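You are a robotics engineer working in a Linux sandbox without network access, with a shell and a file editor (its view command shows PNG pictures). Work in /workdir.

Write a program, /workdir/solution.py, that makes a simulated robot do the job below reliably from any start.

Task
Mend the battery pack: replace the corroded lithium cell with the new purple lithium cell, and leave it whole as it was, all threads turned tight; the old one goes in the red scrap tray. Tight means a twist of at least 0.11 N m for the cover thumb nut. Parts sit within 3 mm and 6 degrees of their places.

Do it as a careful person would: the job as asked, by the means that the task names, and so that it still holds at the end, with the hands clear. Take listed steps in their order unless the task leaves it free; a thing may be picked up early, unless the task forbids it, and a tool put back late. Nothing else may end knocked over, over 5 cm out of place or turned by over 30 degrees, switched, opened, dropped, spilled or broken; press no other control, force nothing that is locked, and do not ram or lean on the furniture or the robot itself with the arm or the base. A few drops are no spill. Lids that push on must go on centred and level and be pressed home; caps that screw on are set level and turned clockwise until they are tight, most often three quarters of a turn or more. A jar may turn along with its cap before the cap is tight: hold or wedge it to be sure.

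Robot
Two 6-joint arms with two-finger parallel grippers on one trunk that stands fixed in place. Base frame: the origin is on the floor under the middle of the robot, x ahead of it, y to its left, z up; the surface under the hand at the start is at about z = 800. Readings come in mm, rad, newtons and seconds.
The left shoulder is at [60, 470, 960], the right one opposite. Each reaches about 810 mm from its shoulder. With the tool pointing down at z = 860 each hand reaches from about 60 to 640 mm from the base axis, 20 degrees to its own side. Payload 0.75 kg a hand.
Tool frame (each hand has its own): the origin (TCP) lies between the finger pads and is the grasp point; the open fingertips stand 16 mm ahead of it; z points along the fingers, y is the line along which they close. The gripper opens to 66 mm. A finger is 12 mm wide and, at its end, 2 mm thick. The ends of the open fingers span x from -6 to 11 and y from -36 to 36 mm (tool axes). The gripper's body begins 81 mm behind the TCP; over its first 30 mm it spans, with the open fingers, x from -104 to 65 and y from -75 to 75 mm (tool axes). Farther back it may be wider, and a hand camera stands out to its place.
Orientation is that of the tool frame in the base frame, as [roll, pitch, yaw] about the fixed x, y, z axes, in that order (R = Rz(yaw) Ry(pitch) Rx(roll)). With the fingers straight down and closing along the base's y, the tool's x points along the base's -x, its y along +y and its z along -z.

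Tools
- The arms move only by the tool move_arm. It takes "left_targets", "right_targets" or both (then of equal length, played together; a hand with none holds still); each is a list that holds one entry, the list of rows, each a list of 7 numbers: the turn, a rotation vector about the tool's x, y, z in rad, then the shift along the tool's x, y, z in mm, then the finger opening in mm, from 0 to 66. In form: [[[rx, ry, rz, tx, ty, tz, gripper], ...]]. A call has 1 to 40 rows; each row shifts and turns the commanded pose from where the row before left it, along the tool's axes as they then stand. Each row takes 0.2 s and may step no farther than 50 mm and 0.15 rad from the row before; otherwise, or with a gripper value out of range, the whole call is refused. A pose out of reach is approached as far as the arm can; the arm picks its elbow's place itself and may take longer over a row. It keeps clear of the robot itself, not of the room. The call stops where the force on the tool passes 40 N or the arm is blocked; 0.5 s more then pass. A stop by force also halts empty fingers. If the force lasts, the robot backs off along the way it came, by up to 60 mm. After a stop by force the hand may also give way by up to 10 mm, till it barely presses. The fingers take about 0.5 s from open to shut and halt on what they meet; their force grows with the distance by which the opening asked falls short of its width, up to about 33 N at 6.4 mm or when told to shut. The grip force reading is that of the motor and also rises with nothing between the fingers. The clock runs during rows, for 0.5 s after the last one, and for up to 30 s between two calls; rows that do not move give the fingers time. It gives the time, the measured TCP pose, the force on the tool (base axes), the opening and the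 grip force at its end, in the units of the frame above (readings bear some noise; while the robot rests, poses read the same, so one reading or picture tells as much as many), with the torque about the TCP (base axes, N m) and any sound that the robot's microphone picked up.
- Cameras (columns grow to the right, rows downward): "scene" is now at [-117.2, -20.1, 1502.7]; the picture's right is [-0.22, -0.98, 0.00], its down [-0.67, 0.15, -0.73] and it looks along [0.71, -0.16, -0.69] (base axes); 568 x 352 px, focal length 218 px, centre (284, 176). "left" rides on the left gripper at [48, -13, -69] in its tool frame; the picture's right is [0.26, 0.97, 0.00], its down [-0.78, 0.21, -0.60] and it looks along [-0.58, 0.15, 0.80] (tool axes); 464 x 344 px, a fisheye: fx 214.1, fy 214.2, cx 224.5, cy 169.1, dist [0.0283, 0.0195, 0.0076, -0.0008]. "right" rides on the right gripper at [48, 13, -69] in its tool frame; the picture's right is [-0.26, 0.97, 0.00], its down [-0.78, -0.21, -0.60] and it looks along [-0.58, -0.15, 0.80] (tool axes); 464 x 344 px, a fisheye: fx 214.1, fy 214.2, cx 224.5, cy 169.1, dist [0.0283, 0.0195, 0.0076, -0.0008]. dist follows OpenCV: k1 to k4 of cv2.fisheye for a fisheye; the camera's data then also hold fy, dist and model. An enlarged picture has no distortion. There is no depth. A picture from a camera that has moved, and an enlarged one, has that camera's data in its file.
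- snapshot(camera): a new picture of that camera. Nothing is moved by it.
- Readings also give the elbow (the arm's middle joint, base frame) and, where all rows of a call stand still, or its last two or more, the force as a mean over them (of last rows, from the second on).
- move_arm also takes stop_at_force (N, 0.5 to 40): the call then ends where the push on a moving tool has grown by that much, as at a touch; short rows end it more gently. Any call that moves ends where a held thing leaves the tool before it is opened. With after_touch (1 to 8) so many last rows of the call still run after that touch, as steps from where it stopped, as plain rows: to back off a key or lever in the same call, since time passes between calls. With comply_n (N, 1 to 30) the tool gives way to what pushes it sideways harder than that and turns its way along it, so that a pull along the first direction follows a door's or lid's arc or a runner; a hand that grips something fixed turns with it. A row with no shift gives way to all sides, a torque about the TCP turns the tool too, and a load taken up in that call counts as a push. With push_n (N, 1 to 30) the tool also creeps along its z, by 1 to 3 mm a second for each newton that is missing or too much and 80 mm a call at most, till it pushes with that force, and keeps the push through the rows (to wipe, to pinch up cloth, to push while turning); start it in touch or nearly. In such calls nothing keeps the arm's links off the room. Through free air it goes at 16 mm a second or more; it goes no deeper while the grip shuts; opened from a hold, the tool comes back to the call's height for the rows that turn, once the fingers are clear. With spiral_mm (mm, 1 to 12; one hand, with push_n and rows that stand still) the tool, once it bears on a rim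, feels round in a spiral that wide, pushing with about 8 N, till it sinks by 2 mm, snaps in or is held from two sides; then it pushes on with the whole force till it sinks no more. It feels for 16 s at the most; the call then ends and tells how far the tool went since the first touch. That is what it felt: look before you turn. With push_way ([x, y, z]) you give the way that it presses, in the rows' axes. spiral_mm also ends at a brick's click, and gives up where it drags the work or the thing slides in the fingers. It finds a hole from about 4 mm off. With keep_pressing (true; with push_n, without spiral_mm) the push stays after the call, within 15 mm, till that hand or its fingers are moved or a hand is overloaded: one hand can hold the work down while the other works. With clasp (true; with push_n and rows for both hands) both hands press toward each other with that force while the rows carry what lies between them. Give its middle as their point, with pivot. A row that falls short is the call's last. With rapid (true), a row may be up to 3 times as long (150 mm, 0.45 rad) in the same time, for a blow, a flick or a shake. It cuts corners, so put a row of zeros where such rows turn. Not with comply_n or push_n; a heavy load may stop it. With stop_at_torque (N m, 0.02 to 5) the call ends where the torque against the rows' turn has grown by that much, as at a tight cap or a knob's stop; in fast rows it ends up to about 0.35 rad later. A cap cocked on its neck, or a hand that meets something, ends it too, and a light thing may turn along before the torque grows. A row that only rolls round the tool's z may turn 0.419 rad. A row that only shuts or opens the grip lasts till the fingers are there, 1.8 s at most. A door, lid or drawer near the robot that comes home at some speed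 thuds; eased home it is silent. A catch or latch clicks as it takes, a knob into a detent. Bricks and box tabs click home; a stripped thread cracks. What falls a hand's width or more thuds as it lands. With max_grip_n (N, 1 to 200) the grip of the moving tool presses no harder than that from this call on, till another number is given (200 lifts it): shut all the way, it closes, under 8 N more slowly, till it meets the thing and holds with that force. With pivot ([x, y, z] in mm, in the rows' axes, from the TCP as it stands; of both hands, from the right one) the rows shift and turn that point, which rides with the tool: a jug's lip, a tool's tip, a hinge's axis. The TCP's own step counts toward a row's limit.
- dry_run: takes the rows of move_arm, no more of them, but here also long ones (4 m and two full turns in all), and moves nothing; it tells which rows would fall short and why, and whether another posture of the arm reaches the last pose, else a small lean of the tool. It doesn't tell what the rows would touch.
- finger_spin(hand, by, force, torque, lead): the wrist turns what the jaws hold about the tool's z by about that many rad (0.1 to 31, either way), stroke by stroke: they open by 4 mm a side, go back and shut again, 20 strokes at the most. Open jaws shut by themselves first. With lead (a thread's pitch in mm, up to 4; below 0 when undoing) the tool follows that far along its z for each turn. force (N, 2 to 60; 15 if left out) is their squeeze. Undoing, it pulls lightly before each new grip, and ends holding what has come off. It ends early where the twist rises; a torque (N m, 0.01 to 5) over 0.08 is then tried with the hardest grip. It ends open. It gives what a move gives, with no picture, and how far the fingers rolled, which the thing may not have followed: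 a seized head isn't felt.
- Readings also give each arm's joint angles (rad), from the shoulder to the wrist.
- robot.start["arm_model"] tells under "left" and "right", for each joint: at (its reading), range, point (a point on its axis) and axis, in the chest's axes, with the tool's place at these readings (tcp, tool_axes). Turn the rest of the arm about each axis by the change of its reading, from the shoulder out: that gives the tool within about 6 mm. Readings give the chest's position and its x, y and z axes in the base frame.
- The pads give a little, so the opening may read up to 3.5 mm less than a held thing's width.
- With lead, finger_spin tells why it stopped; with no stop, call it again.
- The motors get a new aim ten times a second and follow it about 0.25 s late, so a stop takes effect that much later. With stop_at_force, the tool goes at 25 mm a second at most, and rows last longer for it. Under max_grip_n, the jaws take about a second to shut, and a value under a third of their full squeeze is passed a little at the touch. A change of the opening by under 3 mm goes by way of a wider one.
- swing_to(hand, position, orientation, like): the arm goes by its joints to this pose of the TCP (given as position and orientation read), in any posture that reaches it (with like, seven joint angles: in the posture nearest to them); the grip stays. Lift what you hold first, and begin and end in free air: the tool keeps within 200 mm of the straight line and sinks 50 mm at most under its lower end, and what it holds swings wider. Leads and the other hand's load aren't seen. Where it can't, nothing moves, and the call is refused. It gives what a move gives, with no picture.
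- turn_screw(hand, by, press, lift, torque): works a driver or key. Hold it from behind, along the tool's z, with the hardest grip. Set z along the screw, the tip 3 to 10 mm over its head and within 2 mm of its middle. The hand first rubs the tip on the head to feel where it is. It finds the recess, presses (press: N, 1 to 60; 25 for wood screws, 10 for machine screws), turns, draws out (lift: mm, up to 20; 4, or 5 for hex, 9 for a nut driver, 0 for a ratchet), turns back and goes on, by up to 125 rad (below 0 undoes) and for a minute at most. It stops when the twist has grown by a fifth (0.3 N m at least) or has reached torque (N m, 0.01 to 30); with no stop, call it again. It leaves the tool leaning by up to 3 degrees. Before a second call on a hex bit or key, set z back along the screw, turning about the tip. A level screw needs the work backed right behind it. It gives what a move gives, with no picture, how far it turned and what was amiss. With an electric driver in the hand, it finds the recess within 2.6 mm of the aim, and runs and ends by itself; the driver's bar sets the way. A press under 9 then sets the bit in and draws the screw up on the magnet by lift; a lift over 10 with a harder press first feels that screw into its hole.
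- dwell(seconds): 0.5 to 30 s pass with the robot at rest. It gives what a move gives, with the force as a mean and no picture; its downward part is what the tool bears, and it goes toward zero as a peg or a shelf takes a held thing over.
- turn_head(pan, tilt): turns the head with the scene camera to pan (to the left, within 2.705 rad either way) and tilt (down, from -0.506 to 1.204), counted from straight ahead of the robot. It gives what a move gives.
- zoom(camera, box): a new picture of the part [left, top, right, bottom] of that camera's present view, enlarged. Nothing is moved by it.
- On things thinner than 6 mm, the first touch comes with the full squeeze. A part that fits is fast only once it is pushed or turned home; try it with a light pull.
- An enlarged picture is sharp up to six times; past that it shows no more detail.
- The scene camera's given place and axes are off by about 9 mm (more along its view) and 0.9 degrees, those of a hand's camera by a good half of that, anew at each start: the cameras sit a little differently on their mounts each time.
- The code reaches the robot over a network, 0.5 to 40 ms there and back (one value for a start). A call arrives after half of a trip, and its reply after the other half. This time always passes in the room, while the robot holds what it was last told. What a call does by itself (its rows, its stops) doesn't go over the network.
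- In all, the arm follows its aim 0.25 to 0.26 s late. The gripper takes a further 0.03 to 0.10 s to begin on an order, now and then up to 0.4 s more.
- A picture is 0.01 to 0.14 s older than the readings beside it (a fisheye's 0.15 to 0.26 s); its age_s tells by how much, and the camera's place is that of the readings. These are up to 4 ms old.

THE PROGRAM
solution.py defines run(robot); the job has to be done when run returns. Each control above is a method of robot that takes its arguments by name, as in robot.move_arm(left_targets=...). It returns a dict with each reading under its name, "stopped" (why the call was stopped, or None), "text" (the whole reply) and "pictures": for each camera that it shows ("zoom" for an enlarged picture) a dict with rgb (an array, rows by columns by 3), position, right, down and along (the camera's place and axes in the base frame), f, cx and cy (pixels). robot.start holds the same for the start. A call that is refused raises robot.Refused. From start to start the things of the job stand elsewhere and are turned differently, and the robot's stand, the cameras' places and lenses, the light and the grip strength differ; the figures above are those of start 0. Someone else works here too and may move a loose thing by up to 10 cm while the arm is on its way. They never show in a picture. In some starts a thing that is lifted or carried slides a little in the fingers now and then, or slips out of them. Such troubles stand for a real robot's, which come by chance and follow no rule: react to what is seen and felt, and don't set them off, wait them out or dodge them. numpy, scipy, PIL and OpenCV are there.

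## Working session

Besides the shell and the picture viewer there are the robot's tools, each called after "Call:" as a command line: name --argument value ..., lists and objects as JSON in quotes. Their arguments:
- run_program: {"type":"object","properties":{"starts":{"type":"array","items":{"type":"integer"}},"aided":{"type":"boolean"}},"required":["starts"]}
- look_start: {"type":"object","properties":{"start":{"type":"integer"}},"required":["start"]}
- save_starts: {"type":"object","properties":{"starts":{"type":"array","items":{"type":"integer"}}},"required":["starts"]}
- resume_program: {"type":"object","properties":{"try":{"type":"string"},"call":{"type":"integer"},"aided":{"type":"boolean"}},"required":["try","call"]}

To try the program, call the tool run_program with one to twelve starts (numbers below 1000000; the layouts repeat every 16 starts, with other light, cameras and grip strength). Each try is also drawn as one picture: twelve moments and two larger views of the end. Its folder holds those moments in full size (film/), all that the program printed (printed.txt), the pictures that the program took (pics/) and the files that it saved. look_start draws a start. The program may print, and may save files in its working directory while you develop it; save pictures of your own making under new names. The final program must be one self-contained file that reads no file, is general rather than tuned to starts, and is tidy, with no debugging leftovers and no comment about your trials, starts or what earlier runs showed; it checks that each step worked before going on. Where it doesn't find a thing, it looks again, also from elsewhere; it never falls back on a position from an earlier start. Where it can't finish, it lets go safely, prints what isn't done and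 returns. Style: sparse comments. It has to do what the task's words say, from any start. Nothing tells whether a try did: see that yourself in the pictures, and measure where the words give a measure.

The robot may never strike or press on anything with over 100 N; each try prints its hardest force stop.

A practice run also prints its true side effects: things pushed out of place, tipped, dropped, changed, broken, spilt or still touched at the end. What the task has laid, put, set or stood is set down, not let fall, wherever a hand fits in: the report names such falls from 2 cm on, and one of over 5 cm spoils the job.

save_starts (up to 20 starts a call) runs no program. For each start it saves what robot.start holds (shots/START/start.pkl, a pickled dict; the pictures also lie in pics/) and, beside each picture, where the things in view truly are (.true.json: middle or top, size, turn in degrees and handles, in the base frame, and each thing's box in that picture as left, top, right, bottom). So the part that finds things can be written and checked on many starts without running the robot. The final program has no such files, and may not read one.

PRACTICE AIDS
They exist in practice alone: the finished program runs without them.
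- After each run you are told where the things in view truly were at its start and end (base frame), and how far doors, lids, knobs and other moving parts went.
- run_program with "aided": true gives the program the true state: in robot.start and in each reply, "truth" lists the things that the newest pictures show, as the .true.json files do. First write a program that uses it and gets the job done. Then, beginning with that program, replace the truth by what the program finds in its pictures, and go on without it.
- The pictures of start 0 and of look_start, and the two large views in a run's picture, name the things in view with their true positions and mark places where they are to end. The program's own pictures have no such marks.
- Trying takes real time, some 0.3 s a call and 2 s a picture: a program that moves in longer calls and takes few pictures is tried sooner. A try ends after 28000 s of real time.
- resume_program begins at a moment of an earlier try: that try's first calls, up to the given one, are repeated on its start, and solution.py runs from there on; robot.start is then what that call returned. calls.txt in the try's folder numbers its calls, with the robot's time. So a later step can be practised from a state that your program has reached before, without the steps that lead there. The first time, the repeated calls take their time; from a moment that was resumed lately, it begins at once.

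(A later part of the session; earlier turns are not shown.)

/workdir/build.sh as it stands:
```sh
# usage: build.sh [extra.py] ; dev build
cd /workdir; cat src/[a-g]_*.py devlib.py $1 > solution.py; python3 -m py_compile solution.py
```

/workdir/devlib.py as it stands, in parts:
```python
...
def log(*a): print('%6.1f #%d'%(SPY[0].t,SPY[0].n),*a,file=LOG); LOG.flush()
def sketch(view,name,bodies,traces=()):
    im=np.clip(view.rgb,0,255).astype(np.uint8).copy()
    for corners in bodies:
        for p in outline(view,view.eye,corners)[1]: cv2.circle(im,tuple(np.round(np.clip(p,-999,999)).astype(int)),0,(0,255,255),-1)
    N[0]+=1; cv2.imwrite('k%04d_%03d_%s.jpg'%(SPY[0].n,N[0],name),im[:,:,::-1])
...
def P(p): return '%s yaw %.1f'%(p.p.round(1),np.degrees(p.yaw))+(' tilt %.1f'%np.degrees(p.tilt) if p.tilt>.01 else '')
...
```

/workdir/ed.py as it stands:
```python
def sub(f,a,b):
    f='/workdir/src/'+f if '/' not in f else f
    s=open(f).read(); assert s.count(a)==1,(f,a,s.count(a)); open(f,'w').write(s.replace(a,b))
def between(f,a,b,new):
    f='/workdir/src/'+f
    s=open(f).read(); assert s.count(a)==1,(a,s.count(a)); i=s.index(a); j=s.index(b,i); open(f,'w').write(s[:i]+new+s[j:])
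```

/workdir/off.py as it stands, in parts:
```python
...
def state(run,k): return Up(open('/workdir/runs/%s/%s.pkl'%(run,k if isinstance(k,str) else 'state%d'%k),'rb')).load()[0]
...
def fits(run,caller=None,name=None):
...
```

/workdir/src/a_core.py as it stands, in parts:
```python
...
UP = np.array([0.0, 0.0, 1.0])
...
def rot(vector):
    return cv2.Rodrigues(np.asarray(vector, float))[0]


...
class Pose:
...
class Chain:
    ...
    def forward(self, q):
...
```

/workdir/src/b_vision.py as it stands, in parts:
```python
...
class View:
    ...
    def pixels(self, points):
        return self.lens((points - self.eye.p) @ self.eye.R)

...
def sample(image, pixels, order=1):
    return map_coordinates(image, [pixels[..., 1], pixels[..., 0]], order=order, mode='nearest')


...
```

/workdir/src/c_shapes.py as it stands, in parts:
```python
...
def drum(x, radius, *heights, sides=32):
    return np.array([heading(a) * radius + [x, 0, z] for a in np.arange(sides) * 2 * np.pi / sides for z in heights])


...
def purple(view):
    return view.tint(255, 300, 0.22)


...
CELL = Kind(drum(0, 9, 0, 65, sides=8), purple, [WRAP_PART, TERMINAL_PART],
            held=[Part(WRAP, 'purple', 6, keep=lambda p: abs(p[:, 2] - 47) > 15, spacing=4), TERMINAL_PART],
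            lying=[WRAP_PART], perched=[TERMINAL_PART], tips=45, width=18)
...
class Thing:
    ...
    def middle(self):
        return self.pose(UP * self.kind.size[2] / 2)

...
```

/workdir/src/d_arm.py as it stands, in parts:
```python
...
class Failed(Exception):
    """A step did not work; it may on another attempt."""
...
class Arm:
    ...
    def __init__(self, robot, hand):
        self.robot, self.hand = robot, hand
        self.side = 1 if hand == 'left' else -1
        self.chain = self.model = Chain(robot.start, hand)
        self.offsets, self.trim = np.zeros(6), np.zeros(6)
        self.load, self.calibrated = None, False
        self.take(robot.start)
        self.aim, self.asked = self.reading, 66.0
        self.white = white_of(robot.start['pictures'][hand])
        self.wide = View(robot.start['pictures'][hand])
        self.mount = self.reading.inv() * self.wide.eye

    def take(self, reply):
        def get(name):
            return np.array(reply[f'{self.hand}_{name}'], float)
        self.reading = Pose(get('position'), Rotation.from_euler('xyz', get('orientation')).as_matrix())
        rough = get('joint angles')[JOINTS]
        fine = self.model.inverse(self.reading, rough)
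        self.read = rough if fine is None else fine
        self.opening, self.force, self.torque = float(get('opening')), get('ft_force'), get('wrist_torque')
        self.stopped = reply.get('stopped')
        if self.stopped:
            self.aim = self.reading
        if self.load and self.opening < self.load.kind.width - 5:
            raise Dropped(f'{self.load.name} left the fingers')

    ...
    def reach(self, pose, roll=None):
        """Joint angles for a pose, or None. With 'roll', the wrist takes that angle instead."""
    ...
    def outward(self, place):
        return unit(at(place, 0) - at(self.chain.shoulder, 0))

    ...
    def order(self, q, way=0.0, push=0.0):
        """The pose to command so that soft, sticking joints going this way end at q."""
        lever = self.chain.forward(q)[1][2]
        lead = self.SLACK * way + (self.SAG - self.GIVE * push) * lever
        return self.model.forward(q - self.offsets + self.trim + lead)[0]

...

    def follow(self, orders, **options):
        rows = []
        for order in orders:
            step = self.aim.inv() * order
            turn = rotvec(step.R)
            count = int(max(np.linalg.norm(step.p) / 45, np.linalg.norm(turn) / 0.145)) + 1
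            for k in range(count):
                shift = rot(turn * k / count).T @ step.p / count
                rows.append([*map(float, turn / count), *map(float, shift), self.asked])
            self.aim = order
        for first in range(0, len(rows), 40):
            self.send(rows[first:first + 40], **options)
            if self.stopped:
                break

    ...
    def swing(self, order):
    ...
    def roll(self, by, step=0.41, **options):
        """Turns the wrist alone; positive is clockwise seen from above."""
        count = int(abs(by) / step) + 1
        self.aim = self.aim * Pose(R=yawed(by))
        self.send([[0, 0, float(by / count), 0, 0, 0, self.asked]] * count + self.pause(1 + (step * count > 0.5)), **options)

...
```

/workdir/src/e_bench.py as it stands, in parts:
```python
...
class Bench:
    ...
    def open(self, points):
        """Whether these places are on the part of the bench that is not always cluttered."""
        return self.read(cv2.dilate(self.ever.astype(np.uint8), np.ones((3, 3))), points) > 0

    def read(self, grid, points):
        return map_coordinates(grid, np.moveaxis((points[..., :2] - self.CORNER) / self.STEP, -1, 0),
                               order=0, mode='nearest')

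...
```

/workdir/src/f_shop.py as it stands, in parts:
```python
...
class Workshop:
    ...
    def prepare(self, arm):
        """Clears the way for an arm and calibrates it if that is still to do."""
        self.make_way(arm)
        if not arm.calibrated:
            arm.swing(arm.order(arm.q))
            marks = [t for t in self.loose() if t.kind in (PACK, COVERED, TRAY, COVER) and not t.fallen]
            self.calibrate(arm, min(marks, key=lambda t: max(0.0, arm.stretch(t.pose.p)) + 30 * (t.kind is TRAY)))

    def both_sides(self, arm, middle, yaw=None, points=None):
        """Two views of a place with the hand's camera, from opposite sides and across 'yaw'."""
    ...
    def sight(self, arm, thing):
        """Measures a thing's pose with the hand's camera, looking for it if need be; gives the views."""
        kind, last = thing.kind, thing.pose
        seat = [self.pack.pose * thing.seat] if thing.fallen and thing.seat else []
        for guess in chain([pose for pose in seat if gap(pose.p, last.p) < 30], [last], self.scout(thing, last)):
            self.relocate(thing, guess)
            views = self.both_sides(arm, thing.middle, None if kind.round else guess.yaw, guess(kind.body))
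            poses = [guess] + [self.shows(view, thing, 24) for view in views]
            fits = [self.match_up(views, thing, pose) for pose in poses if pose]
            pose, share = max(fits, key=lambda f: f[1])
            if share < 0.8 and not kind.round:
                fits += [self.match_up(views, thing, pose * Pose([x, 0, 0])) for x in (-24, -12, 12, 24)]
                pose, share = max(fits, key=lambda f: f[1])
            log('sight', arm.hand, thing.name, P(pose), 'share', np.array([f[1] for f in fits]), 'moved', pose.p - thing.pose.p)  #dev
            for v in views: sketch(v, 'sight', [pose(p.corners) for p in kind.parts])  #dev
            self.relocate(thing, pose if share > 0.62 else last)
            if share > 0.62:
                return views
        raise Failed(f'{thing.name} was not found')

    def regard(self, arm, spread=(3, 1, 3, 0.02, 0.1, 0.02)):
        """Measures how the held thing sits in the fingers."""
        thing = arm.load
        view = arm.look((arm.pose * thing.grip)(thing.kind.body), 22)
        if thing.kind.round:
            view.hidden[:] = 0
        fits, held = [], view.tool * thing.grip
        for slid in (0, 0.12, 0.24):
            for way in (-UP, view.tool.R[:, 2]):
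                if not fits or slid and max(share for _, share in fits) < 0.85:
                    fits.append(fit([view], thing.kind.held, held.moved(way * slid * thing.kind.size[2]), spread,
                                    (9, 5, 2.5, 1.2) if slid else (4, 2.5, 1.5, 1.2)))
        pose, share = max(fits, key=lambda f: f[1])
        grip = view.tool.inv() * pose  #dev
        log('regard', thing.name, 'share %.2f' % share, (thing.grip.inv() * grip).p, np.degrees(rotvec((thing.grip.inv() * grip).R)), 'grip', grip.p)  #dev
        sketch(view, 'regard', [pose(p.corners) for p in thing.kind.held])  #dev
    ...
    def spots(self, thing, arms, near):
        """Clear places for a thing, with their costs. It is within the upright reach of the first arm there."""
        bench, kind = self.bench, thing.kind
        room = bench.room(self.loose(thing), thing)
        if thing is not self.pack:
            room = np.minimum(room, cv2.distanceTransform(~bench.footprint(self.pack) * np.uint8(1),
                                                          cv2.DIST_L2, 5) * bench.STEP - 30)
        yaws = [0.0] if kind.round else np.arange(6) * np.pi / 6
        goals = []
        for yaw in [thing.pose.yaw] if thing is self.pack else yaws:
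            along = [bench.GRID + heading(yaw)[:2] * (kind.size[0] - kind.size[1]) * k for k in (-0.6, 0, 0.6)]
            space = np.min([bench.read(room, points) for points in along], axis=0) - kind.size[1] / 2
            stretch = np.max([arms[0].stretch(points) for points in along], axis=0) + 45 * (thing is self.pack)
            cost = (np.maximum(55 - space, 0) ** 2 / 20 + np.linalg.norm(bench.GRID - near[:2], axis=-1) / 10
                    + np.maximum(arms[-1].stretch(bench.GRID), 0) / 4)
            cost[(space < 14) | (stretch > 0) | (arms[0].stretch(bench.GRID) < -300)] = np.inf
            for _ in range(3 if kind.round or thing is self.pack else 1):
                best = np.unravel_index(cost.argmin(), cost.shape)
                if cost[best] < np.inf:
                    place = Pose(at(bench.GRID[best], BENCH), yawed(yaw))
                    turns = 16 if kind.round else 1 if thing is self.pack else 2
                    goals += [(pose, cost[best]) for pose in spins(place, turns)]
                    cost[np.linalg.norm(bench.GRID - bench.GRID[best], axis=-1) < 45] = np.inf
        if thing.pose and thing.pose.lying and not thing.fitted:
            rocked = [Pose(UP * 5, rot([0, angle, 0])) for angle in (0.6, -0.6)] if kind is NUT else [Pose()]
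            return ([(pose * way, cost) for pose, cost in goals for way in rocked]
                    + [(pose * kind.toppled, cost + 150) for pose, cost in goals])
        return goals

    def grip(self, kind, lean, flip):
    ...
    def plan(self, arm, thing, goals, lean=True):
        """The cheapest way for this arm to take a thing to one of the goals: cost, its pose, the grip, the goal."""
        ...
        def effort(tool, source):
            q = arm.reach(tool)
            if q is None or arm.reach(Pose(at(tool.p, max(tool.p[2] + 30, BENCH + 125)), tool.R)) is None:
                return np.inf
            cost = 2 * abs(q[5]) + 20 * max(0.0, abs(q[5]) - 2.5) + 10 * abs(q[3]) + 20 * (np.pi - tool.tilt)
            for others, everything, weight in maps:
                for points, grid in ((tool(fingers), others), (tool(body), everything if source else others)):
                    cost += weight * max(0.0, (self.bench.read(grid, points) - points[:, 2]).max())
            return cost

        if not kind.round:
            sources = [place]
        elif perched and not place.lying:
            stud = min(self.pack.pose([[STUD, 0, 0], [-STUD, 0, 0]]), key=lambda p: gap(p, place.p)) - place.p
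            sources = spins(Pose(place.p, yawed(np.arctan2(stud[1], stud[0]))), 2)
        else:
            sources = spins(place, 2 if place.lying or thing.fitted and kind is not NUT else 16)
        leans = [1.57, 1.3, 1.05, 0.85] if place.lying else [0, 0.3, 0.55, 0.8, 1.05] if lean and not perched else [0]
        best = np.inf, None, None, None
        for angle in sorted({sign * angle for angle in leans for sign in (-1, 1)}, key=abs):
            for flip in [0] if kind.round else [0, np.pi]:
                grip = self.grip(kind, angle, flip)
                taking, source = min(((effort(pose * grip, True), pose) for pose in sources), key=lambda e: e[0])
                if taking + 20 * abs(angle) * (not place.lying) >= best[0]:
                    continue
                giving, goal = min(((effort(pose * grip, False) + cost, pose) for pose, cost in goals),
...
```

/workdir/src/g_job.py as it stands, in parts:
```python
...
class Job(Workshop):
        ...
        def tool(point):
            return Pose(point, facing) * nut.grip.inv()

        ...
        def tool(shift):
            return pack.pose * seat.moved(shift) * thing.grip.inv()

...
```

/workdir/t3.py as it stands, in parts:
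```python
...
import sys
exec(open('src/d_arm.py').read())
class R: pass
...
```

View /tmp/a.png

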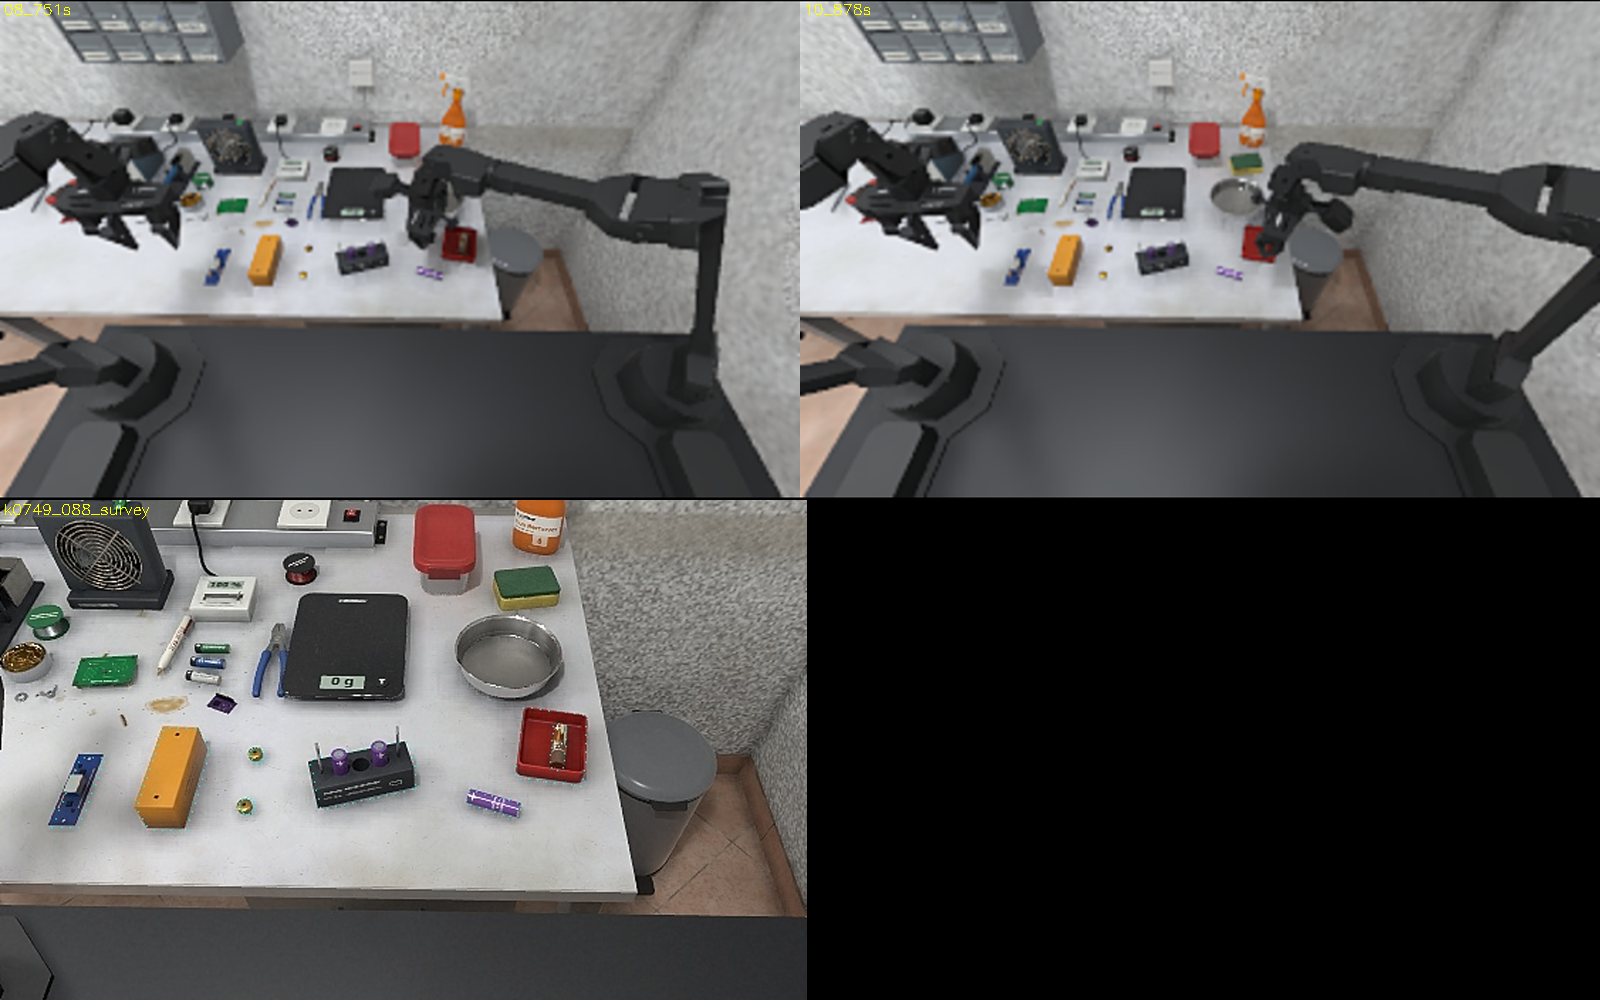

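```bash
cd /workdir && cat > /tmp/q.py <<'E'
exec(open('/workdir/off.py').read())
j=state('035_start48','trouble581')
a=j.arms[1]; print(P(a.chain.forward(np.array([ 0.99,0.67,1.38,0.,1.09,-0.26]))[0]), a.offsets, a.trim*1000)
for r in fits('035_start48',('confirm',)):
    if r.n in (431,579,633): print(r.n,P(r.views[0].tool))
print(a.chain.range)
E
python3 /tmp/q.py; ls runs/035_start48/ | grep -v "^k\|trouble"; tail -c 1500 runs/035_start48/printed.txt
```

```text
[345.7 -50.9 818.9] yaw -108.4 tilt 179.9 [-0.   -0.    0.    0.01  0.02  0.09] [ 2.54 -0.31  2.14 -1.7   0.55 -0.61]
431 [316.8 -39.7 841.1] yaw 108.2 tilt 179.6
431 [316.8 -39.7 841.1] yaw 108.2 tilt 179.6
431 [316.8 -39.7 841.1] yaw 108.2 tilt 179.6
579 [350.2 -46.2 859.6] yaw -108.3 tilt 177.4
579 [350.2 -46.2 859.6] yaw -108.3 tilt 177.4
579 [350.2 -46.2 859.6] yaw -108.3 tilt 177.4
633 [349.4 -47.3 860.3] yaw -108.3 tilt 177.5
633 [349.4 -47.3 860.3] yaw -108.3 tilt 177.5
633 [349.4 -47.3 860.3] yaw -108.3 tilt 177.5
[[-3.05  3.05]
 [-1.82  1.22]
 [ 0.03  3.11]
 [-3.05  3.05]
 [-1.83  2.2 ]
 [-3.05  3.05]]
calls.txt
film
film.png
fits.pkl
log.txt
pics
printed.txt
solution.py
state5.pkl
state6.pkl
putting the corroded cell in the scrap tray: the corroded cell left the fingers
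putting in the new cell: the new cell left the fingers
putting in the new cell: neither hand can move the new cell
putting in the new cell: the fingers did not get round the new cell
putting in the new cell: the fingers did not get round the new cell
putting in the new cell: the fingers did not get round the new cell
putting in the new cell: the fingers did not get round the new cell
not done: putting in the new cell
```

```bash
cd /workdir && cat > /tmp/e10.py <<'E'
import sys; sys.path.insert(0,'/workdir')
from ed import *
sub('d_arm.py',"self.aim, self.asked = self.reading, 66.0","self.aim, self.asked = None, 66.0")
sub('d_arm.py',"""        if self.stopped:
            self.aim = self.reading
""","""        if self.stopped:
            self.aim = None
""")
sub('d_arm.py',"""    def follow(self, orders, **options):
        rows = []
""",'''    def anchor(self):
        """Rows count from the last command, which is not known after a stop: gives a new one."""
        while self.aim is None:
            self.aim = self.reading
            self.swing(self.order(self.q))

    def follow(self, orders, **options):
        self.anchor()
        rows = []
''')
sub('d_arm.py',"        while self.aim is None:\n            self.aim = self.reading\n            self.swing(self.order(self.q))\n","        if self.aim is None:\n            self.aim = self.reading\n            self.swing(self.order(self.q))\n            self.aim = self.aim or self.reading\n")
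sub('d_arm.py',"""        count = int(abs(by) / step) + 1
""","""        self.anchor()
        count = int(abs(by) / step) + 1
""")
sub('f_shop.py',"            arm.swing(arm.order(arm.q))\n","")
sub('f_shop.py',"""            if share > 0.62:
                return views
        raise Failed(f'{thing.name} was not found')
""",'''            if share > 0.62:
                if kind is CELL and pose.lying:
                    self.find_plus(arm, thing)
                return views
        raise Failed(f'{thing.name} was not found')

    def find_plus(self, arm, cell):
        """Takes for the top of a lying cell the end where the wrap reaches round the rim."""
        axis, shares = cell.pose.R[:, 2], []
        for height, way in ((0, -1), (64, 1)):
            face = cell.pose(np.vstack([drum(0, radius, height) for radius in (5, 7)]))
            views = self.both_sides(arm, face.mean(0) + 45 * way * axis, np.arctan2(axis[0], -axis[1]), face)
            view = max(views, key=lambda view: way * view.eye.p @ axis)
            shares.append(sample(purple(view), view.pixels(face[face[:, 2] < cell.middle[2]]), 0).mean())
            sketch(view, 'ends', [face])  #dev
        log('ends', shares)  #dev
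        if shares[0] > shares[1]:
            cell.pose = cell.pose * Pose(UP * CELL.size[2], rot([np.pi, 0, 0]))
''')
sub('f_shop.py',"""            return ([(pose * way, cost) for pose, cost in goals for way in rocked]
                    + [(pose * kind.toppled, cost + 150) for pose, cost in goals])
""","""            return ([(pose * way, cost) for pose, cost in goals for way in rocked]
                    + [(pose * kind.toppled, cost + 200 + 60 * pose.R[:, 0] @ arms[0].outward(pose.p))
                       for pose, cost in goals])
""")
E
python3 /tmp/e10.py; cat > /tmp/q.py <<'E'
exec(open('/workdir/off.py').read())
for r in fits('035_start48',('sight',),('CELL.lying',)):
    if r.spread[0]!=1: continue
    v=r.views[0]; axis=r.pose.R[:,2]
    for height,way in ((0,-1),(64,1)):
        if way*(v.eye.p-r.pose(UP*height))@axis>60:
            out=[]
            for d in (-2,0,2):
                face=r.pose(np.vstack([drum(0,radius,height+d) for radius in (5,7)]))
                out.append(sample(purple(v),v.pixels(face[face[:,2]<face[:,2].mean()]),0).mean())
            print(r.n,height,np.array(out))
j=state('035_start48','trouble581'); j.bench.ever=j.bench.clear
j.new.pose=j.new.pose*Pose(UP*65,rot([np.pi,0,0]))
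for _ in range(2):
  for arm in j.arms:
    g=j.spots(j.new,[j.arm,arm],j.new.pose.p)
    c,s,gr,go=j.plan(arm,j.new,g)
    if s: print(c,P(s*gr),P(go),P(go*gr),arm.reach(s*gr),arm.reach(go*gr))
  j.new.pose=j.new.pose*Pose(UP*65,rot([np.pi,0,0]))
E
python3 /tmp/q.py
```

```text
523 64 [0.28 0.5  0.09]
530 0 [0. 0. 0.]
547 64 [0.31 0.5  0.22]
554 0 [0. 0. 0.]
568 64 [0.28 0.5  0.09]
575 0 [0. 0. 0.]
601 64 [0.25 0.5  0.09]
608 0 [0. 0. 0.]
622 64 [0.25 0.5  0.06]
629 0 [0. 0. 0.]
655 64 [0.25 0.5  0.09]
662 0 [0. 0. 0.]
676 64 [0.25 0.47 0.03]
683 0 [0. 0. 0.]
709 64 [0.25 0.66 0.03]
716 0 [0. 0. 0.]
730 64 [0.25 0.59 0.  ]
737 0 [0. 0. 0.]
76.08675647477635 [333.4 -93.3 819.1] yaw 71.2 tilt 164.1 [288.   0. 800.] yaw 135.0 [294.3  -6.3 856.1] yaw -45.0 tilt 105.5 [0.92 0.43 1.86 0.15 0.6  2.71] [ 0.74  0.85  1.47  1.34  1.42 -2.3 ]
484.84666601985856 [348.6 -48.6 819.4] yaw -108.8 tilt 164.9 [327. -71. 809.] yaw 135.0 tilt 90.0 [287.3 -31.3 818. ] yaw -45.0 tilt 164.5 [1.02 0.88 1.   0.23 1.09 2.18] [ 1.22  0.69  1.39 -0.15  0.83 -2.62]
148.41744217007994 [347.7 -51.1 820.4] yaw -108.8 tilt 179.6 [316.4 -78.  809. ] yaw 112.5 tilt 90.0 [296.  -28.6 819. ] yaw -67.5 tilt 180.0 [ 0.99  0.67  1.38  0.    1.09 -0.26] [ 1.1   0.65  1.41 -0.    1.08 -0.86]
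```

```bash
cd /workdir && python3 - <<'E'
from ed import *
sub('f_shop.py',"((0, -1), (64, 1))","((1, -1), (63, 1))")
sub('f_shop.py',"[1.57, 1.3, 1.05, 0.85]","[1.57, 1.05, 0.85]")
sub('f_shop.py',"(tool(body), everything if source else others)","(tool(body) - UP * 6, everything if source else others)")
s=open('/tmp/x1.py').read(); open('/tmp/x1.py','w').write(s[:s.index('_sight=')])
E
cat x_drop.py /tmp/x1.py > /tmp/x.py && sh build.sh /tmp/x.py; cat /tmp/x1.py
```

```text
PLANS={0:{'1/1':(.6,0),'cover/3':(.9,0),'board/4':(.7,0),'cell/5':(.8,.5),'new/6':(.2,.5),'2/10':(.9,0)},
 2:{'2/2':(0,0),'cover/3':(0,0),'board/4':(0,0),'cell/5':(0,0),'new/6':(.3,0),'board/7':(.2,0),'cover/8':(.2,0),'1/9':(.3,.5)},
 4:{'1/1':(.9,.9),'2/2':(.25,0),'board/4':(.3,0),'cell/5':(.35,0),'new/6':(.9,0),'cover/8':(.6,0)},
 8:{'cell/5':(.6,0),'new/6':(.3,-.6),'board/7':(.8,0),'1/9':(.6,0),'2/10':(.7,0)}}
```

Call:
run_program --starts '[48,50,52,56]' --aided true

```text
start 48: the program ran to its end; ended at 871 s after 793 calls; force stops 0; side effects: none; picture: runs/036_start48/film.png
truly, at the start (base frame, mm): battery case middle [356.0, 79.0, 849.0], turned -86.0 degrees; purple lithium cell middle [330.0, -83.0, 832.0], turned 130.0 degrees; orange battery cover middle [356.0, 79.0, 865.0], turned -86.0 degrees; cover thumb nut middle [353.0, 125.0, 894.0], turned -86.0 degrees; cover thumb nut middle [360.0, 32.0, 894.0], turned -86.0 degrees; red scrap tray top [421.0, -153.0, 804.0], turned -9.0 degrees; red scrap tray middle [421.0, -153.0, 812.0], turned -9.0 degrees; parts scale tare button middle [524.0, 75.0, 819.0], slid to -0.0 (shut 0.0, open 2.0); purple spare board middle [495.0, 295.0, 804.0], turned -113.0 degrees; pliers middle [581.0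, 229.0, 807.0], turned 2.0 degrees; silver rechargeable cell middle [540.0, 330.0, 807.0], turned 169.0 degrees; parts scale middle [610.0, 130.0, 809.0], turned -90.0 degrees; blue rechargeable cell middle [570.0, 330.0, 807.0], turned 174.0 degrees; steel parts dish middle [570.0, -100.0, 821.0], turned -90.0 degrees; green rechargeable cell middle [600.0, 330.0, 807.0], turned -180.0 degrees; flux pen middle [604.0, 387.0, 807.0], turned -97.0 degrees
truly, at the end (base frame, mm): battery case middle [356.0, 86.0, 849.0], turned -84.0 degrees; purple lithium cell middle [353.0, 110.0, 838.0], turned -85.0 degrees; purple lithium cell middle [330.0, -83.0, 832.0], turned 130.0 degrees; purple lithium cell middle [358.0, 63.0, 838.0], turned -84.0 degrees; blue contact board middle [341.0, 323.0, 854.0], turned -10.0 degrees; orange battery cover middle [370.0, 283.0, 823.0], turned -59.0 degrees; cover thumb nut middle [304.0, 231.0, 805.0], turned 113.0 degrees; cover thumb nut middle [336.0, 154.0, 805.0], turned -146.0 degrees; corroded lithium cell middle [355.0, 87.0, 838.0], turned -85.0 degrees; red scrap tray top [421.0, -153.0, 804.0], turned -9.0 degrees; purple spare board middle [495.0, 295.0, 804.0], turned -113.0 degrees; red scrap tray middle [421.0, -153.0, 812.0], turned -9.0 degrees; wing nut middle [508.0, 535.0, 807.0], turned -50.0 degrees; silver rechargeable cell middle [540.0, 330.0, 807.0], turned 169.0 degrees; circuit board with a cold joint middle [550.0, 470.0, 806.0], turned -84.0 degrees; large washer middle [503.0, 575.0, 801.0], turned -10.0 degrees
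truly, parts that move: parts scale tare button slides from 0 (shut) to 2 (open) mm: -0 at the start, -0 to -0 on the way, -0 at the end; charger spring contact slides from 0 (shut) to 4 (open) mm: -0 at the start, -0 to -0 on the way, -0 at the end
taking off thumb nut 1: thumb nut 1 left the fingers
taking off the cover: the cover left the fingers
taking off the contact board: the contact board left the fingers
taking off the contact board: the contact board was not found
taking off the contact board: the contact board was not found
taking off the contact board: the contact board was not found
taking off the contact board: the contact board was not found
taking off the contact board: the contact board was not found
not done: taking off the contact board, putting the corroded cell in the scrap tray, putting in the new cell, putting back the contact board, putting back the cover, tightening thumb nut 1, tightening thumb nut 2, trying thumb nut 1 again, putting the pack back in its place

start 50: the program ran to its end; ended at 840 s after 803 calls; force stops 0; side effects: none; picture: runs/036_start50/film.png
truly, at the start (base frame, mm): battery case middle [417.0, 147.0, 849.0], turned -126.0 degrees; purple lithium cell middle [450.0, 44.0, 832.0], turned -66.0 degrees; orange battery cover middle [417.0, 147.0, 865.0], turned -126.0 degrees; cover thumb nut middle [445.0, 185.0, 894.0], turned -126.0 degrees; cover thumb nut middle [390.0, 109.0, 894.0], turned -126.0 degrees; red scrap tray top [410.0, -65.0, 804.0], turned -90.0 degrees; red scrap tray middle [410.0, -65.0, 812.0], turned -90.0 degrees; steel parts dish middle [670.0, 0.0, 821.0], turned -90.0 degrees; parts scale tare button middle [624.0, 175.0, 819.0], slid to -0.0 (shut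 0.0, open 2.0); purple spare board middle [595.0, 395.0, 804.0], turned -113.0 degrees
truly, at the end (base frame, mm): battery case middle [416.0, 148.0, 849.0], turned -124.0 degrees; purple lithium cell middle [450.0, 44.0, 832.0], turned -66.0 degrees; orange battery cover middle [415.0, 148.0, 865.0], turned -124.0 degrees; cover thumb nut middle [386.0, 287.0, 805.0], turned 90.0 degrees; cover thumb nut middle [384.0, 117.0, 897.0], turned -134.0 degrees; red scrap tray top [410.0, -65.0, 804.0], turned -90.0 degrees; purple spare board middle [595.0, 395.0, 804.0], turned -113.0 degrees
truly, parts that move: parts scale tare button slides from 0 (shut) to 2 (open) mm: -0 at the start, -0 to -0 on the way, -0 at the end
taking off thumb nut 2: thumb nut 2 left the fingers
taking off thumb nut 2: thumb nut 2 was not found
taking off thumb nut 2: thumb nut 2 was not found
taking off thumb nut 2: thumb nut 2 was not found
taking off thumb nut 2: thumb nut 2 was not found
taking off thumb nut 2: thumb nut 2 was not found
not done: taking off thumb nut 2, taking off the cover, taking off the contact board, putting the corroded cell in the scrap tray, putting in the new cell, putting back the contact board, putting back the cover, tightening thumb nut 1, tightening thumb nut 2, trying thumb nut 1 again, putting the pack back in its place

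start 52: the program crashed; ended at 429 s after 363 calls; force stops 0; side effects: none; picture: runs/036_start52/film.png
truly, at the start (base frame, mm): battery case middle [419.0, -77.0, 849.0], turned -99.0 degrees; purple lithium cell middle [388.0, -175.0, 832.0], turned -150.0 degrees; orange battery cover middle [419.0, -77.0, 865.0], turned -99.0 degrees; cover thumb nut middle [426.0, -31.0, 894.0], turned -99.0 degrees; cover thumb nut middle [412.0, -124.0, 894.0], turned -99.0 degrees; red scrap tray top [310.0, -165.0, 804.0], turned -90.0 degrees; red scrap tray middle [310.0, -165.0, 812.0], turned -90.0 degrees; parts scale tare button middle [524.0, 75.0, 819.0], slid to -0.0 (shut 0.0, open 2.0); steel parts dish middle [570.0, -100.0, 821.0], turned -90.0 degrees; parts scale middle [610.0, 130.0, 809.0], turned -90.0 degrees; purple spare board middle [495.0, 295.0, 804.0], turned -113.0 degrees; pliers middle [581.0, 229.0, 807.0], turned 2.0 degrees
truly, at the end (base frame, mm): battery case middle [316.0, 79.0, 849.0], turned -80.0 degrees; purple lithium cell middle [388.0, -175.0, 832.0], turned -150.0 degrees; orange battery cover middle [316.0, 80.0, 865.0], turned -80.0 degrees; cover thumb nut middle [310.0, 215.0, 805.0], turned 132.0 degrees; cover thumb nut middle [338.0, 79.0, 894.0], turned -89.0 degrees; red scrap tray top [310.0, -165.0, 804.0], turned -90.0 degrees; red scrap tray middle [310.0, -165.0, 812.0], turned -90.0 degrees; purple spare board middle [495.0, 295.0, 804.0], turned -113.0 degrees; parts scale middle [610.0, 130.0, 809.0], turned -90.0 degrees; pliers middle [581.0, 229.0, 807.0], turned 2.0 degrees; steel parts dish middle [570.0, -100.0, 821.0], turned -90.0 degrees; silver rechargeable cell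 middle [540.0, 330.0, 807.0], turned 169.0 degrees; blue rechargeable cell middle [570.0, 330.0, 807.0], turned 174.0 degrees; green rechargeable cell middle [600.0, 330.0, 807.0], turned 180.0 degrees
truly, parts that move: parts scale tare button slides from 0 (shut) to 2 (open) mm: -0 at the start, -0 to -0 on the way, -0 at the end
taking off thumb nut 1: thumb nut 1 left the fingers
taking off thumb nut 2: thumb nut 2 left the fingers
Traceback (most recent call last):
  File "solution.py", line 1843, in run
    else: main(Job(robot),0)
          ~~~~^^^^^^^^^^^^^^
  File "solution.py", line 1889, in main
    job.do(k)
    ~~~~~~^^^
  File "solution.py", line 1762, in do
    if not any((not tries or self.attempt(name, self.recover)) and self.attempt(name, action)
           ~~~^^^^^^^^^^^^^^^^^^^^^^^^^^^^^^^^^^^^^^^^^^^^^^^^^^^^^^^^^^^^^^^^^^^^^^^^^^^^^^^
  File "solution.py", line 1762, in <genexpr>
    if not any((not tries or self.attempt(name, self.recover)) and self.attempt(name, action)
                             ~~~~~~~~~~~~^^^^^^^^^^^^^^^^^^^^
  File "solution.py", line 1744, in attempt
    action()
    ~~~~~~^^
  File "solution.py", line 1882, in recover
    try: _rec(s)
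         ~~~~^^^
  File "solution.py", line 1755, in recover
    self.pick_up(thing)
    ~~~~~~~~~~~~^^^^^^^
  File "solution.py", line 1722, in pick_up
    self.sight(self.move(thing, lambda carrier: self.spots(thing, [self.arm, carrier], thing.pose.p)), thing)
               ~~~~~~~~~^^^^^^^^^^^^^^^^^^^^^^^^^^^^^^^^^^^^^^^^^^^^^^^^^^^^^^^^^^^^^^^^^^^^^^^^^^^^^
  File "solution.py", line 1253, in move
    costs = [self.plan(arm, thing, goals(arm))[0] + 15 * (not arm.calibrated) for arm in self.arms]
             ~~~~~~~~~^^^^^^^^^^^^^^^^^^^^^^^^
  File "solution.py", line 1126, in plan
    ignored = [thing] + [self.pack] * (perched or not lean)
                        ~~~~~~~~~~~~^~~~~~~~~~~~~~~~~~~~~~~
TypeError: can't multiply sequence by non-int of type 'numpy.bool'

start 56: the program ran to its end; ended at 1034 s after 844 calls; force stops 0; side effects: pack cell old on the floor; pack cell old was dropped, not set down; picture: runs/036_start56/film.png
truly, at the start (base frame, mm): battery case middle [369.0, 48.0, 849.0], turned -110.0 degrees; purple lithium cell middle [462.0, 64.0, 832.0], turned 10.0 degrees; orange battery cover middle [369.0, 48.0, 865.0], turned -110.0 degrees; cover thumb nut middle [384.0, 92.0, 894.0], turned -110.0 degrees; cover thumb nut middle [353.0, 3.0, 894.0], turned -110.0 degrees; red scrap tray top [310.0, -165.0, 804.0], turned -90.0 degrees; red scrap tray middle [310.0, -165.0, 812.0], turned -90.0 degrees; steel parts dish middle [570.0, -100.0, 821.0], turned -90.0 degrees; parts scale tare button middle [524.0, 75.0, 819.0], slid to -0.0 (shut 0.0, open 2.0); purple spare board middle [495.0, 295.0, 804.0], turned -113.0 degrees; pliers middle [581.0, 229.0, 807.0], turned 2.0 degrees; silver rechargeable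 cell middle [540.0, 330.0, 807.0], turned 169.0 degrees; parts scale middle [610.0, 130.0, 809.0], turned -90.0 degrees; blue rechargeable cell middle [570.0, 330.0, 807.0], turned 174.0 degrees; green rechargeable cell middle [600.0, 330.0, 807.0], turned 180.0 degrees; flux pen middle [604.0, 387.0, 807.0], turned -97.0 degrees
truly, at the end (base frame, mm): battery case middle [366.0, 49.0, 849.0], turned -113.0 degrees; purple lithium cell middle [376.0, 71.0, 838.0], turned -113.0 degrees; purple lithium cell middle [462.0, 64.0, 832.0], turned 10.0 degrees; purple lithium cell middle [357.0, 27.0, 838.0], turned -114.0 degrees; blue contact board middle [349.0, 443.0, 807.0], turned 0.0 degrees; orange battery cover middle [368.0, 297.0, 823.0], turned -30.0 degrees; cover thumb nut middle [281.0, 136.0, 805.0], turned 114.0 degrees; cover thumb nut middle [339.0, 205.0, 805.0], turned 112.0 degrees; red scrap tray top [310.0, -165.0, 804.0], turned -90.0 degrees; red scrap tray middle [310.0, -165.0, 812.0], turned -90.0 degrees; purple spare board middle [495.0, 295.0, 804.0], turned -113.0 degrees; wing nut middle [508.0, 535.0, 807.0], turned -50.0 degrees; silver rechargeable cell middle [540.0, 330.0, 807.0], turned 169.0 degrees; circuit board with a cold joint middle [550.0, 470.0, 806.0], turned -84.0 degrees; blue rechargeable cell middle [570.0, 330.0, 807.0], turned 174.0 degrees; brass wool tip cleaner middle [560.0, 585.0, 814.0], turned -90.0 degrees
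truly, parts that move: parts scale tare button slides from 0 (shut) to 2 (open) mm: -0 at the start, -0 to -0 on the way, -0 at the end; top drawer unit drawer slides from 0 (shut) to 455 (open) mm: 0 at the start, 0 to 0 on the way, 0 at the end
putting the corroded cell in the scrap tray: the corroded cell left the fingers
putting the corroded cell in the scrap tray: the corroded cell was not found
putting the corroded cell in the scrap tray: the corroded cell was not found
putting the corroded cell in the scrap tray: the corroded cell was not found
putting the corroded cell in the scrap tray: the corroded cell was not found
putting the corroded cell in the scrap tray: the corroded cell was not found
not done: putting the corroded cell in the scrap tray, putting in the new cell, putting back the contact board, putting back the cover, tightening thumb nut 1, tightening thumb nut 2, trying thumb nut 1 again, putting the pack back in its place
```

```bash
cd /workdir; for s in 48 50 52 56; do echo "=== $s"; awk '/DROP/{p=1} p' runs/036_start$s/log.txt | grep -v "shows\|survey\|undo\|watch\|centre\|CHECKPOINT\|TRUTH" | cut -c1-165 | head -$([ $s = 48 ] && echo 42 || echo 22); done
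```

```text
=== 48
 183.9 #162 DROP 1/1 0.6 0 [350.7 153.4 916.4] yaw 14.9
 185.2 #163       NOTE move_arm None ['heard: thud']
 186.9 #165 TROUBLE taking off thumb nut 1 thumb nut 1 left the fingers
 199.2 #176 sight left thumb nut 1 [349.7 153.5 799.4] yaw 15.1 share [0.89 0.89 0.89] moved [-1.65 -1.13 -0.61]
 199.2 #176 recover thumb nut 1 in pack [-72.2 -16.8  -0.6] yaw 104.4
 199.2 #176 == taking off thumb nut 2
 213.4 #186 sight left the pack [366.6  81.6 800.2] yaw -89.5 share [0.87 0.87 0.87] moved [-0.85  0.05  0.16]
 329.8 #281 lift nut: pack risen 0.0 [0.99 0.98]
 336.6 #285 regard thumb nut 2 share 0.69 [-0.38  0.33 -1.65] [-0.4  -0.48 -0.08] grip [ 0.38  0.33 19.65]
 338.9 #287 put thumb nut 2 [320. 232. 800.] yaw -45.0 height -2.5
 341.7 #290 == taking off the cover
 354.5 #300 sight left the pack [370.8  86.8 799.9] yaw -83.6 share [0.88 0.88 0.88] moved [ 0.53  0.45 -0.44]
 359.4 #304 confirm the pack 0.97 [-0.13  0.22 -0.09]
 364.2 #309 grasp the cover miss [ 0.3  -0.24  0.57] q [ 0.92  0.55  1.38  0.    1.21 -0.54] lean 0.00
 373.4 #314 DROP cover/3 0.9 0 [396.5 262.1 873.7] yaw -63.6
 376.8 #317 TROUBLE taking off the cover the cover left the fingers
 390.8 #331 sight left the cover [384.  284.9 800.5] yaw -59.8 share [0.54 1.   1.  ] moved [-8.87 19.83  0.5 ]
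 390.8 #331 == taking off the contact board
 405.1 #341 sight left the pack [369.7  87.  800.8] yaw -83.8 share [0.88 0.88 0.09] moved [-1.17  0.22  0.87]
 409.9 #345 confirm the pack 0.99 [ 0.28 -0.16 -0.63]
 412.8 #348 grasp the contact board miss [-0.21  0.35 -0.49] q [ 0.93  0.53  1.38 -0.    1.24 -0.53] lean 0.00
 421.2 #353 DROP board/4 0.7 0 [356.  324.5 864.9] yaw -9.8
 424.1 #356 TROUBLE taking off the contact board the contact board left the fingers
 438.6 #370 sight left the contact board [367.3 330.1 803.2] yaw -10.1 share [0.04 0.29 0.28 0.18 0.2  0.27 0.3 ] moved [12.03  5.42  3.16]
 445.8 #378    seek the contact board 0.39 0.26 [395.6 309.6 800.1] yaw -15.4
 445.8 #378    seek the contact board 0.52 0.74 [345.7 330.7 799.9] yaw -12.6
 451.9 #385 sight left the contact board [370.  327.9 798.4] yaw -10.2 share [0.29 0.22 0.26 0.17 0.2  0.23 0.3 ] moved [24.32 -2.83 -1.54]
 458.4 #392 sight left the contact board [358.5 335.4 798. ] yaw -10.1 share [0.15 0.08 0.2  0.32 0.23 0.16 0.15] moved [-37.07  25.83  -2.06]
 462.3 #395    seek the contact board 0.69 0.46 [375.9 355.3 800.4] yaw -13.1
 470.4 #402 sight left the contact board [369.5 357.6 800.3] yaw -10.3 share [0.15 0.14 0.14 0.12 0.1 ] moved [-6.32  2.32 -0.15]
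 477.7 #410    seek the contact board 0.44 0.15 [297.5 351.4 799.7] yaw 59.4
 477.7 #410    seek the contact board 0.54 0.67 [336.9 349.1 798.9] yaw -11.0
 484.4 #417 sight left the contact board [345.5 338.  796.1] yaw -10.4 share [0.02 0.2  0.19 0.16 0.29 0.36] moved [  8.59 -11.18  -2.85]
 491.3 #424 sight left the contact board [314.7 366.2 801.1] yaw 79.7 share [0.01 0.08 0.08 0.08 0.15 0.07] moved [17.14 14.82  1.43]
 499.4 #432    seek the contact board 0.31 0.29 [295.4 321.8 800. ] yaw -9.2
 499.4 #432    seek the contact board 0.49 0.08 [307.4 292.9 800. ] yaw -28.9
 506.3 #439 sight left the contact board [317.9 323.  801. ] yaw -40.8 share [0.   0.01 0.02 0.02 0.02 0.02] moved [10.55 30.16  1.01]
 512.4 #446 sight left the contact board [332.2 323.2 807. ] yaw -10.7 share [0.12 0.14 0.16 0.1  0.12 0.15 0.16] moved [36.76  1.39  7.02]
 512.4 #446 TROUBLE taking off the contact board the contact board was not found
 524.3 #456 sight left the contact board [371.9 302.2 794.6] yaw -10.1 share [0.04 0.28 0.34 0.32 0.32 0.27 0.23] moved [ 16.6  -22.46  -5.37]
 531.5 #464    seek the contact board 0.40 0.26 [395.4 309.1 800. ] yaw -13.0
 531.5 #464    seek the contact board 0.50 0.74 [346.  330.5 800.1] yaw -12.4
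=== 50
 305.7 #254 DROP 2/2 0 0 [388.4 110.2 906. ] yaw 116.7
 308.5 #257 TROUBLE taking off thumb nut 2 thumb nut 2 left the fingers
 326.3 #271 sight left thumb nut 2 [389.6 110.1 890.1] yaw 54.3 share [0.19 0.17 0.17] moved [-0.49  1.25  0.94]
 332.4 #278 sight left thumb nut 2 [383.6 112.9 800.2] yaw 116.0 share [0.06 0.05] moved [-5.62  3.37  0.2 ]
 339.1 #286    seek thumb nut 2 0.76 0.34 [384.1 117.2 887.7] yaw 118.0
 339.1 #286    seek thumb nut 2 0.87 0.29 [383.1 115.3 899. ] yaw 148.3 tilt 90.0
 339.1 #286    seek thumb nut 2 0.75 0.19 [384.2 115.7 883. ] yaw 116.0
 339.1 #286    seek thumb nut 2 0.82 0.24 [382.  110.3 902.4] yaw 114.0 tilt 90.0
 344.8 #293 sight left thumb nut 2 [382.1 117.1 909.6] yaw 145.7 tilt 90.0 share [0.43 0.42 0.4 ] moved [-1.07  1.75 10.63]
 350.9 #300 sight left thumb nut 2 [383.1 117.9 889. ] yaw 118.0 share [0.24 0.24 0.24] moved [-1.    0.72  1.26]
 356.6 #303    seek thumb nut 2 0.31 0.31 [385.4 121.2 885.8] yaw 116.9
 356.6 #303    seek thumb nut 2 0.46 0.62 [396.1 105.7 908.2] yaw -65.4 tilt 90.0
 365.5 #310 sight left thumb nut 2 [391.9 114.1 909.4] yaw -40.1 tilt 90.2 share [0.11 0.21 0.28] moved [-4.19  8.35  1.25]
 371.4 #317 sight left thumb nut 2 [383.3 117.8 888.4] yaw 116.5 share [0.22 0.15 0.25] moved [-2.12 -3.38  2.57]
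 377.6 #324    seek thumb nut 2 0.81 0.34 [385.  119.6 883.4] yaw 117.1
 377.6 #324    seek thumb nut 2 0.84 0.33 [390.1 120.7 900.2] yaw 179.5 tilt 90.0
 377.6 #324    seek thumb nut 2 0.69 0.28 [383.9 117.5 885. ] yaw 116.8
 377.6 #324    seek thumb nut 2 0.87 0.53 [385.1 108.4 907. ] yaw -32.6 tilt 90.0
 384.4 #332 sight left thumb nut 2 [390.2 112.6 899.3] yaw 135.1 tilt 90.0 share [0.29 0.36 0.3 ] moved [ 5.06  4.23 -7.72]
 390.2 #339 sight left thumb nut 2 [391.2 115.5 900.6] yaw -14.0 tilt 90.0 share [0.12 0.16 0.16] moved [ 1.16 -5.16  0.45]
 395.9 #346 sight left thumb nut 2 [383.5 117.4 887. ] yaw 115.8 share [0.17 0.23 0.23] moved [-1.58 -2.17  3.67]
 402.6 #353    seek thumb nut 2 0.39 0.22 [389.6 110.  887. ] yaw 116.9
=== 52
 238.0 #202 DROP 1/1 0.9 0.9 [335.  192.8 817.6] yaw -25.9
 242.9 #205 TROUBLE taking off thumb nut 1 thumb nut 1 left the fingers
 258.9 #219 sight left thumb nut 1 [320.2 199.4 799.7] yaw -27.5 share [0.17 0.89 0.89] moved [-14.53   6.15  -0.33]
 258.9 #219 == taking off thumb nut 2
 273.3 #229 sight left the pack [327.7  62.7 799.9] yaw 101.9 share [0.89 0.89 0.89] moved [ 2.29  1.26 -0.13]
 395.5 #332 lift nut: pack risen 0.4 [0.99 0.99]
 398.1 #334 DROP 2/2 0.25 0 [348.9  63.7 915.5] yaw 69.2 tilt 0.9
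 401.0 #337 TROUBLE taking off thumb nut 2 thumb nut 2 left the fingers
 416.0 #348 sight left thumb nut 2 [344.1  66.8 801.2] yaw 68.8 share [0.12 0.07 0.01] moved [-4.75  2.59  1.17]
 423.2 #356    seek thumb nut 2 0.84 0.88 [348.   61.5 884.5] yaw 69.0
 423.2 #356    seek thumb nut 2 0.76 0.33 [346.2  58.1 898.1] yaw 73.1 tilt 90.0
 423.2 #356    seek thumb nut 2 0.70 0.38 [368.6  80.8 800.1] yaw 68.9
 423.2 #356    seek thumb nut 2 0.82 0.91 [349.1  62.9 884.1] yaw 69.5
 423.2 #356    seek thumb nut 2 0.75 0.58 [365.1  78.4 809.3] yaw -152.7 tilt 90.0
 423.2 #356    seek thumb nut 2 0.78 0.59 [346.1  62.2 891.4] yaw 9.8 tilt 90.0
 429.2 #363 sight left thumb nut 2 [348.6  62.1 888.9] yaw 74.4 share [1. 1. 1.] moved [0.64 0.6  4.38]
 429.2 #363 recover thumb nut 2 in pack [ -5.3 -21.5  89. ] yaw -25.8
 429.2 #363 Traceback (most recent call last):
  File "solution.py", line 1843, in run
    else: main(Job(robot),0)
          ~~~~^^^^^^^^^^^^^^
  File "solution.py", line 1889, in main
=== 56
 427.3 #352 DROP cell/5 0.6 0 [298.5 -13.1 912.4] yaw -86.4 tilt 1.5
 428.6 #353       NOTE move_arm None ['heard: thud']
 429.3 #354       NOTE move_arm None ['heard: thud, thud, thud']
 430.2 #355 TROUBLE putting the corroded cell in the scrap tray the corroded cell left the fingers
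 445.6 #366 sight left the corroded cell [298.5 -12.4 800. ] yaw -86.2 share [0.] moved [0. 0. 0.]
 453.5 #375    seek the corroded cell 0.32 0.00 [ 210.5 -212.4  800. ] yaw -86.2
 453.5 #375    seek the corroded cell 0.43 0.08 [ 185.7 -214.3  809. ] yaw 150.7 tilt 90.0
 453.5 #375    seek the corroded cell 0.28 0.00 [ 346.5 -228.4  800. ] yaw -86.2
 453.5 #375    seek the corroded cell 0.46 0.84 [ 342.  -236.1  807.7] yaw -168.3 tilt 90.0
 461.7 #383 sight left the corroded cell [ 319.9 -238.   805.6] yaw -178.7 tilt 90.1 share [0.28 0.31 0.31] moved [-22.15  -1.91  -2.08]
 468.5 #390 sight left the corroded cell [ 174.6 -222.7  809.2] yaw 160.2 tilt 90.0 share [0.07] moved [-11.09  -8.45   0.22]
 475.1 #398 sight left the corroded cell [ 207.7 -209.6  800. ] yaw -86.8 share [0.09] moved [-2.79  2.83  0.05]
 491.8 #408    seek the corroded cell 0.52 0.35 [200.4 101.2 809.2] yaw -69.3 tilt 90.0
 491.8 #408    seek the corroded cell 0.79 0.88 [208.4   1.8 808.6] yaw -86.0 tilt 90.0
 499.6 #415 sight left the corroded cell [185.5  -9.8 802.1] yaw -86.3 tilt 90.0 share [0.13 0.17] moved [-22.88 -11.62  -6.48]
 506.1 #422 sight left the corroded cell [208.3 102.7 812.2] yaw -61.8 tilt 90.0 share [0.1  0.03] moved [7.93 1.47 3.01]
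 521.1 #431    seek the corroded cell 0.55 0.50 [ 237.1 -106.3  810.2] yaw -86.2 tilt 90.0
 521.1 #431    seek the corroded cell 0.36 0.00 [ 438.5 -220.4  800. ] yaw -86.2
 521.1 #431    seek the corroded cell 0.76 0.91 [243.5  35.7 809.1] yaw 87.0 tilt 90.0
 536.2 #440 sight left the corroded cell [243.5  35.7 809.1] yaw 87.0 tilt 90.0 share [0.] moved [0. 0. 0.]
 542.6 #447 sight left the corroded cell [ 205.5 -106.7  812.1] yaw -89.6 tilt 90.0 share [0.   0.22 0.02] moved [-31.66  -0.43   1.85]
 549.7 #454 sight left the corroded cell [ 418.1 -232.8  799. ] yaw -86.0 share [0.   0.18 0.17] moved [-20.39 -12.38  -1.03]
```

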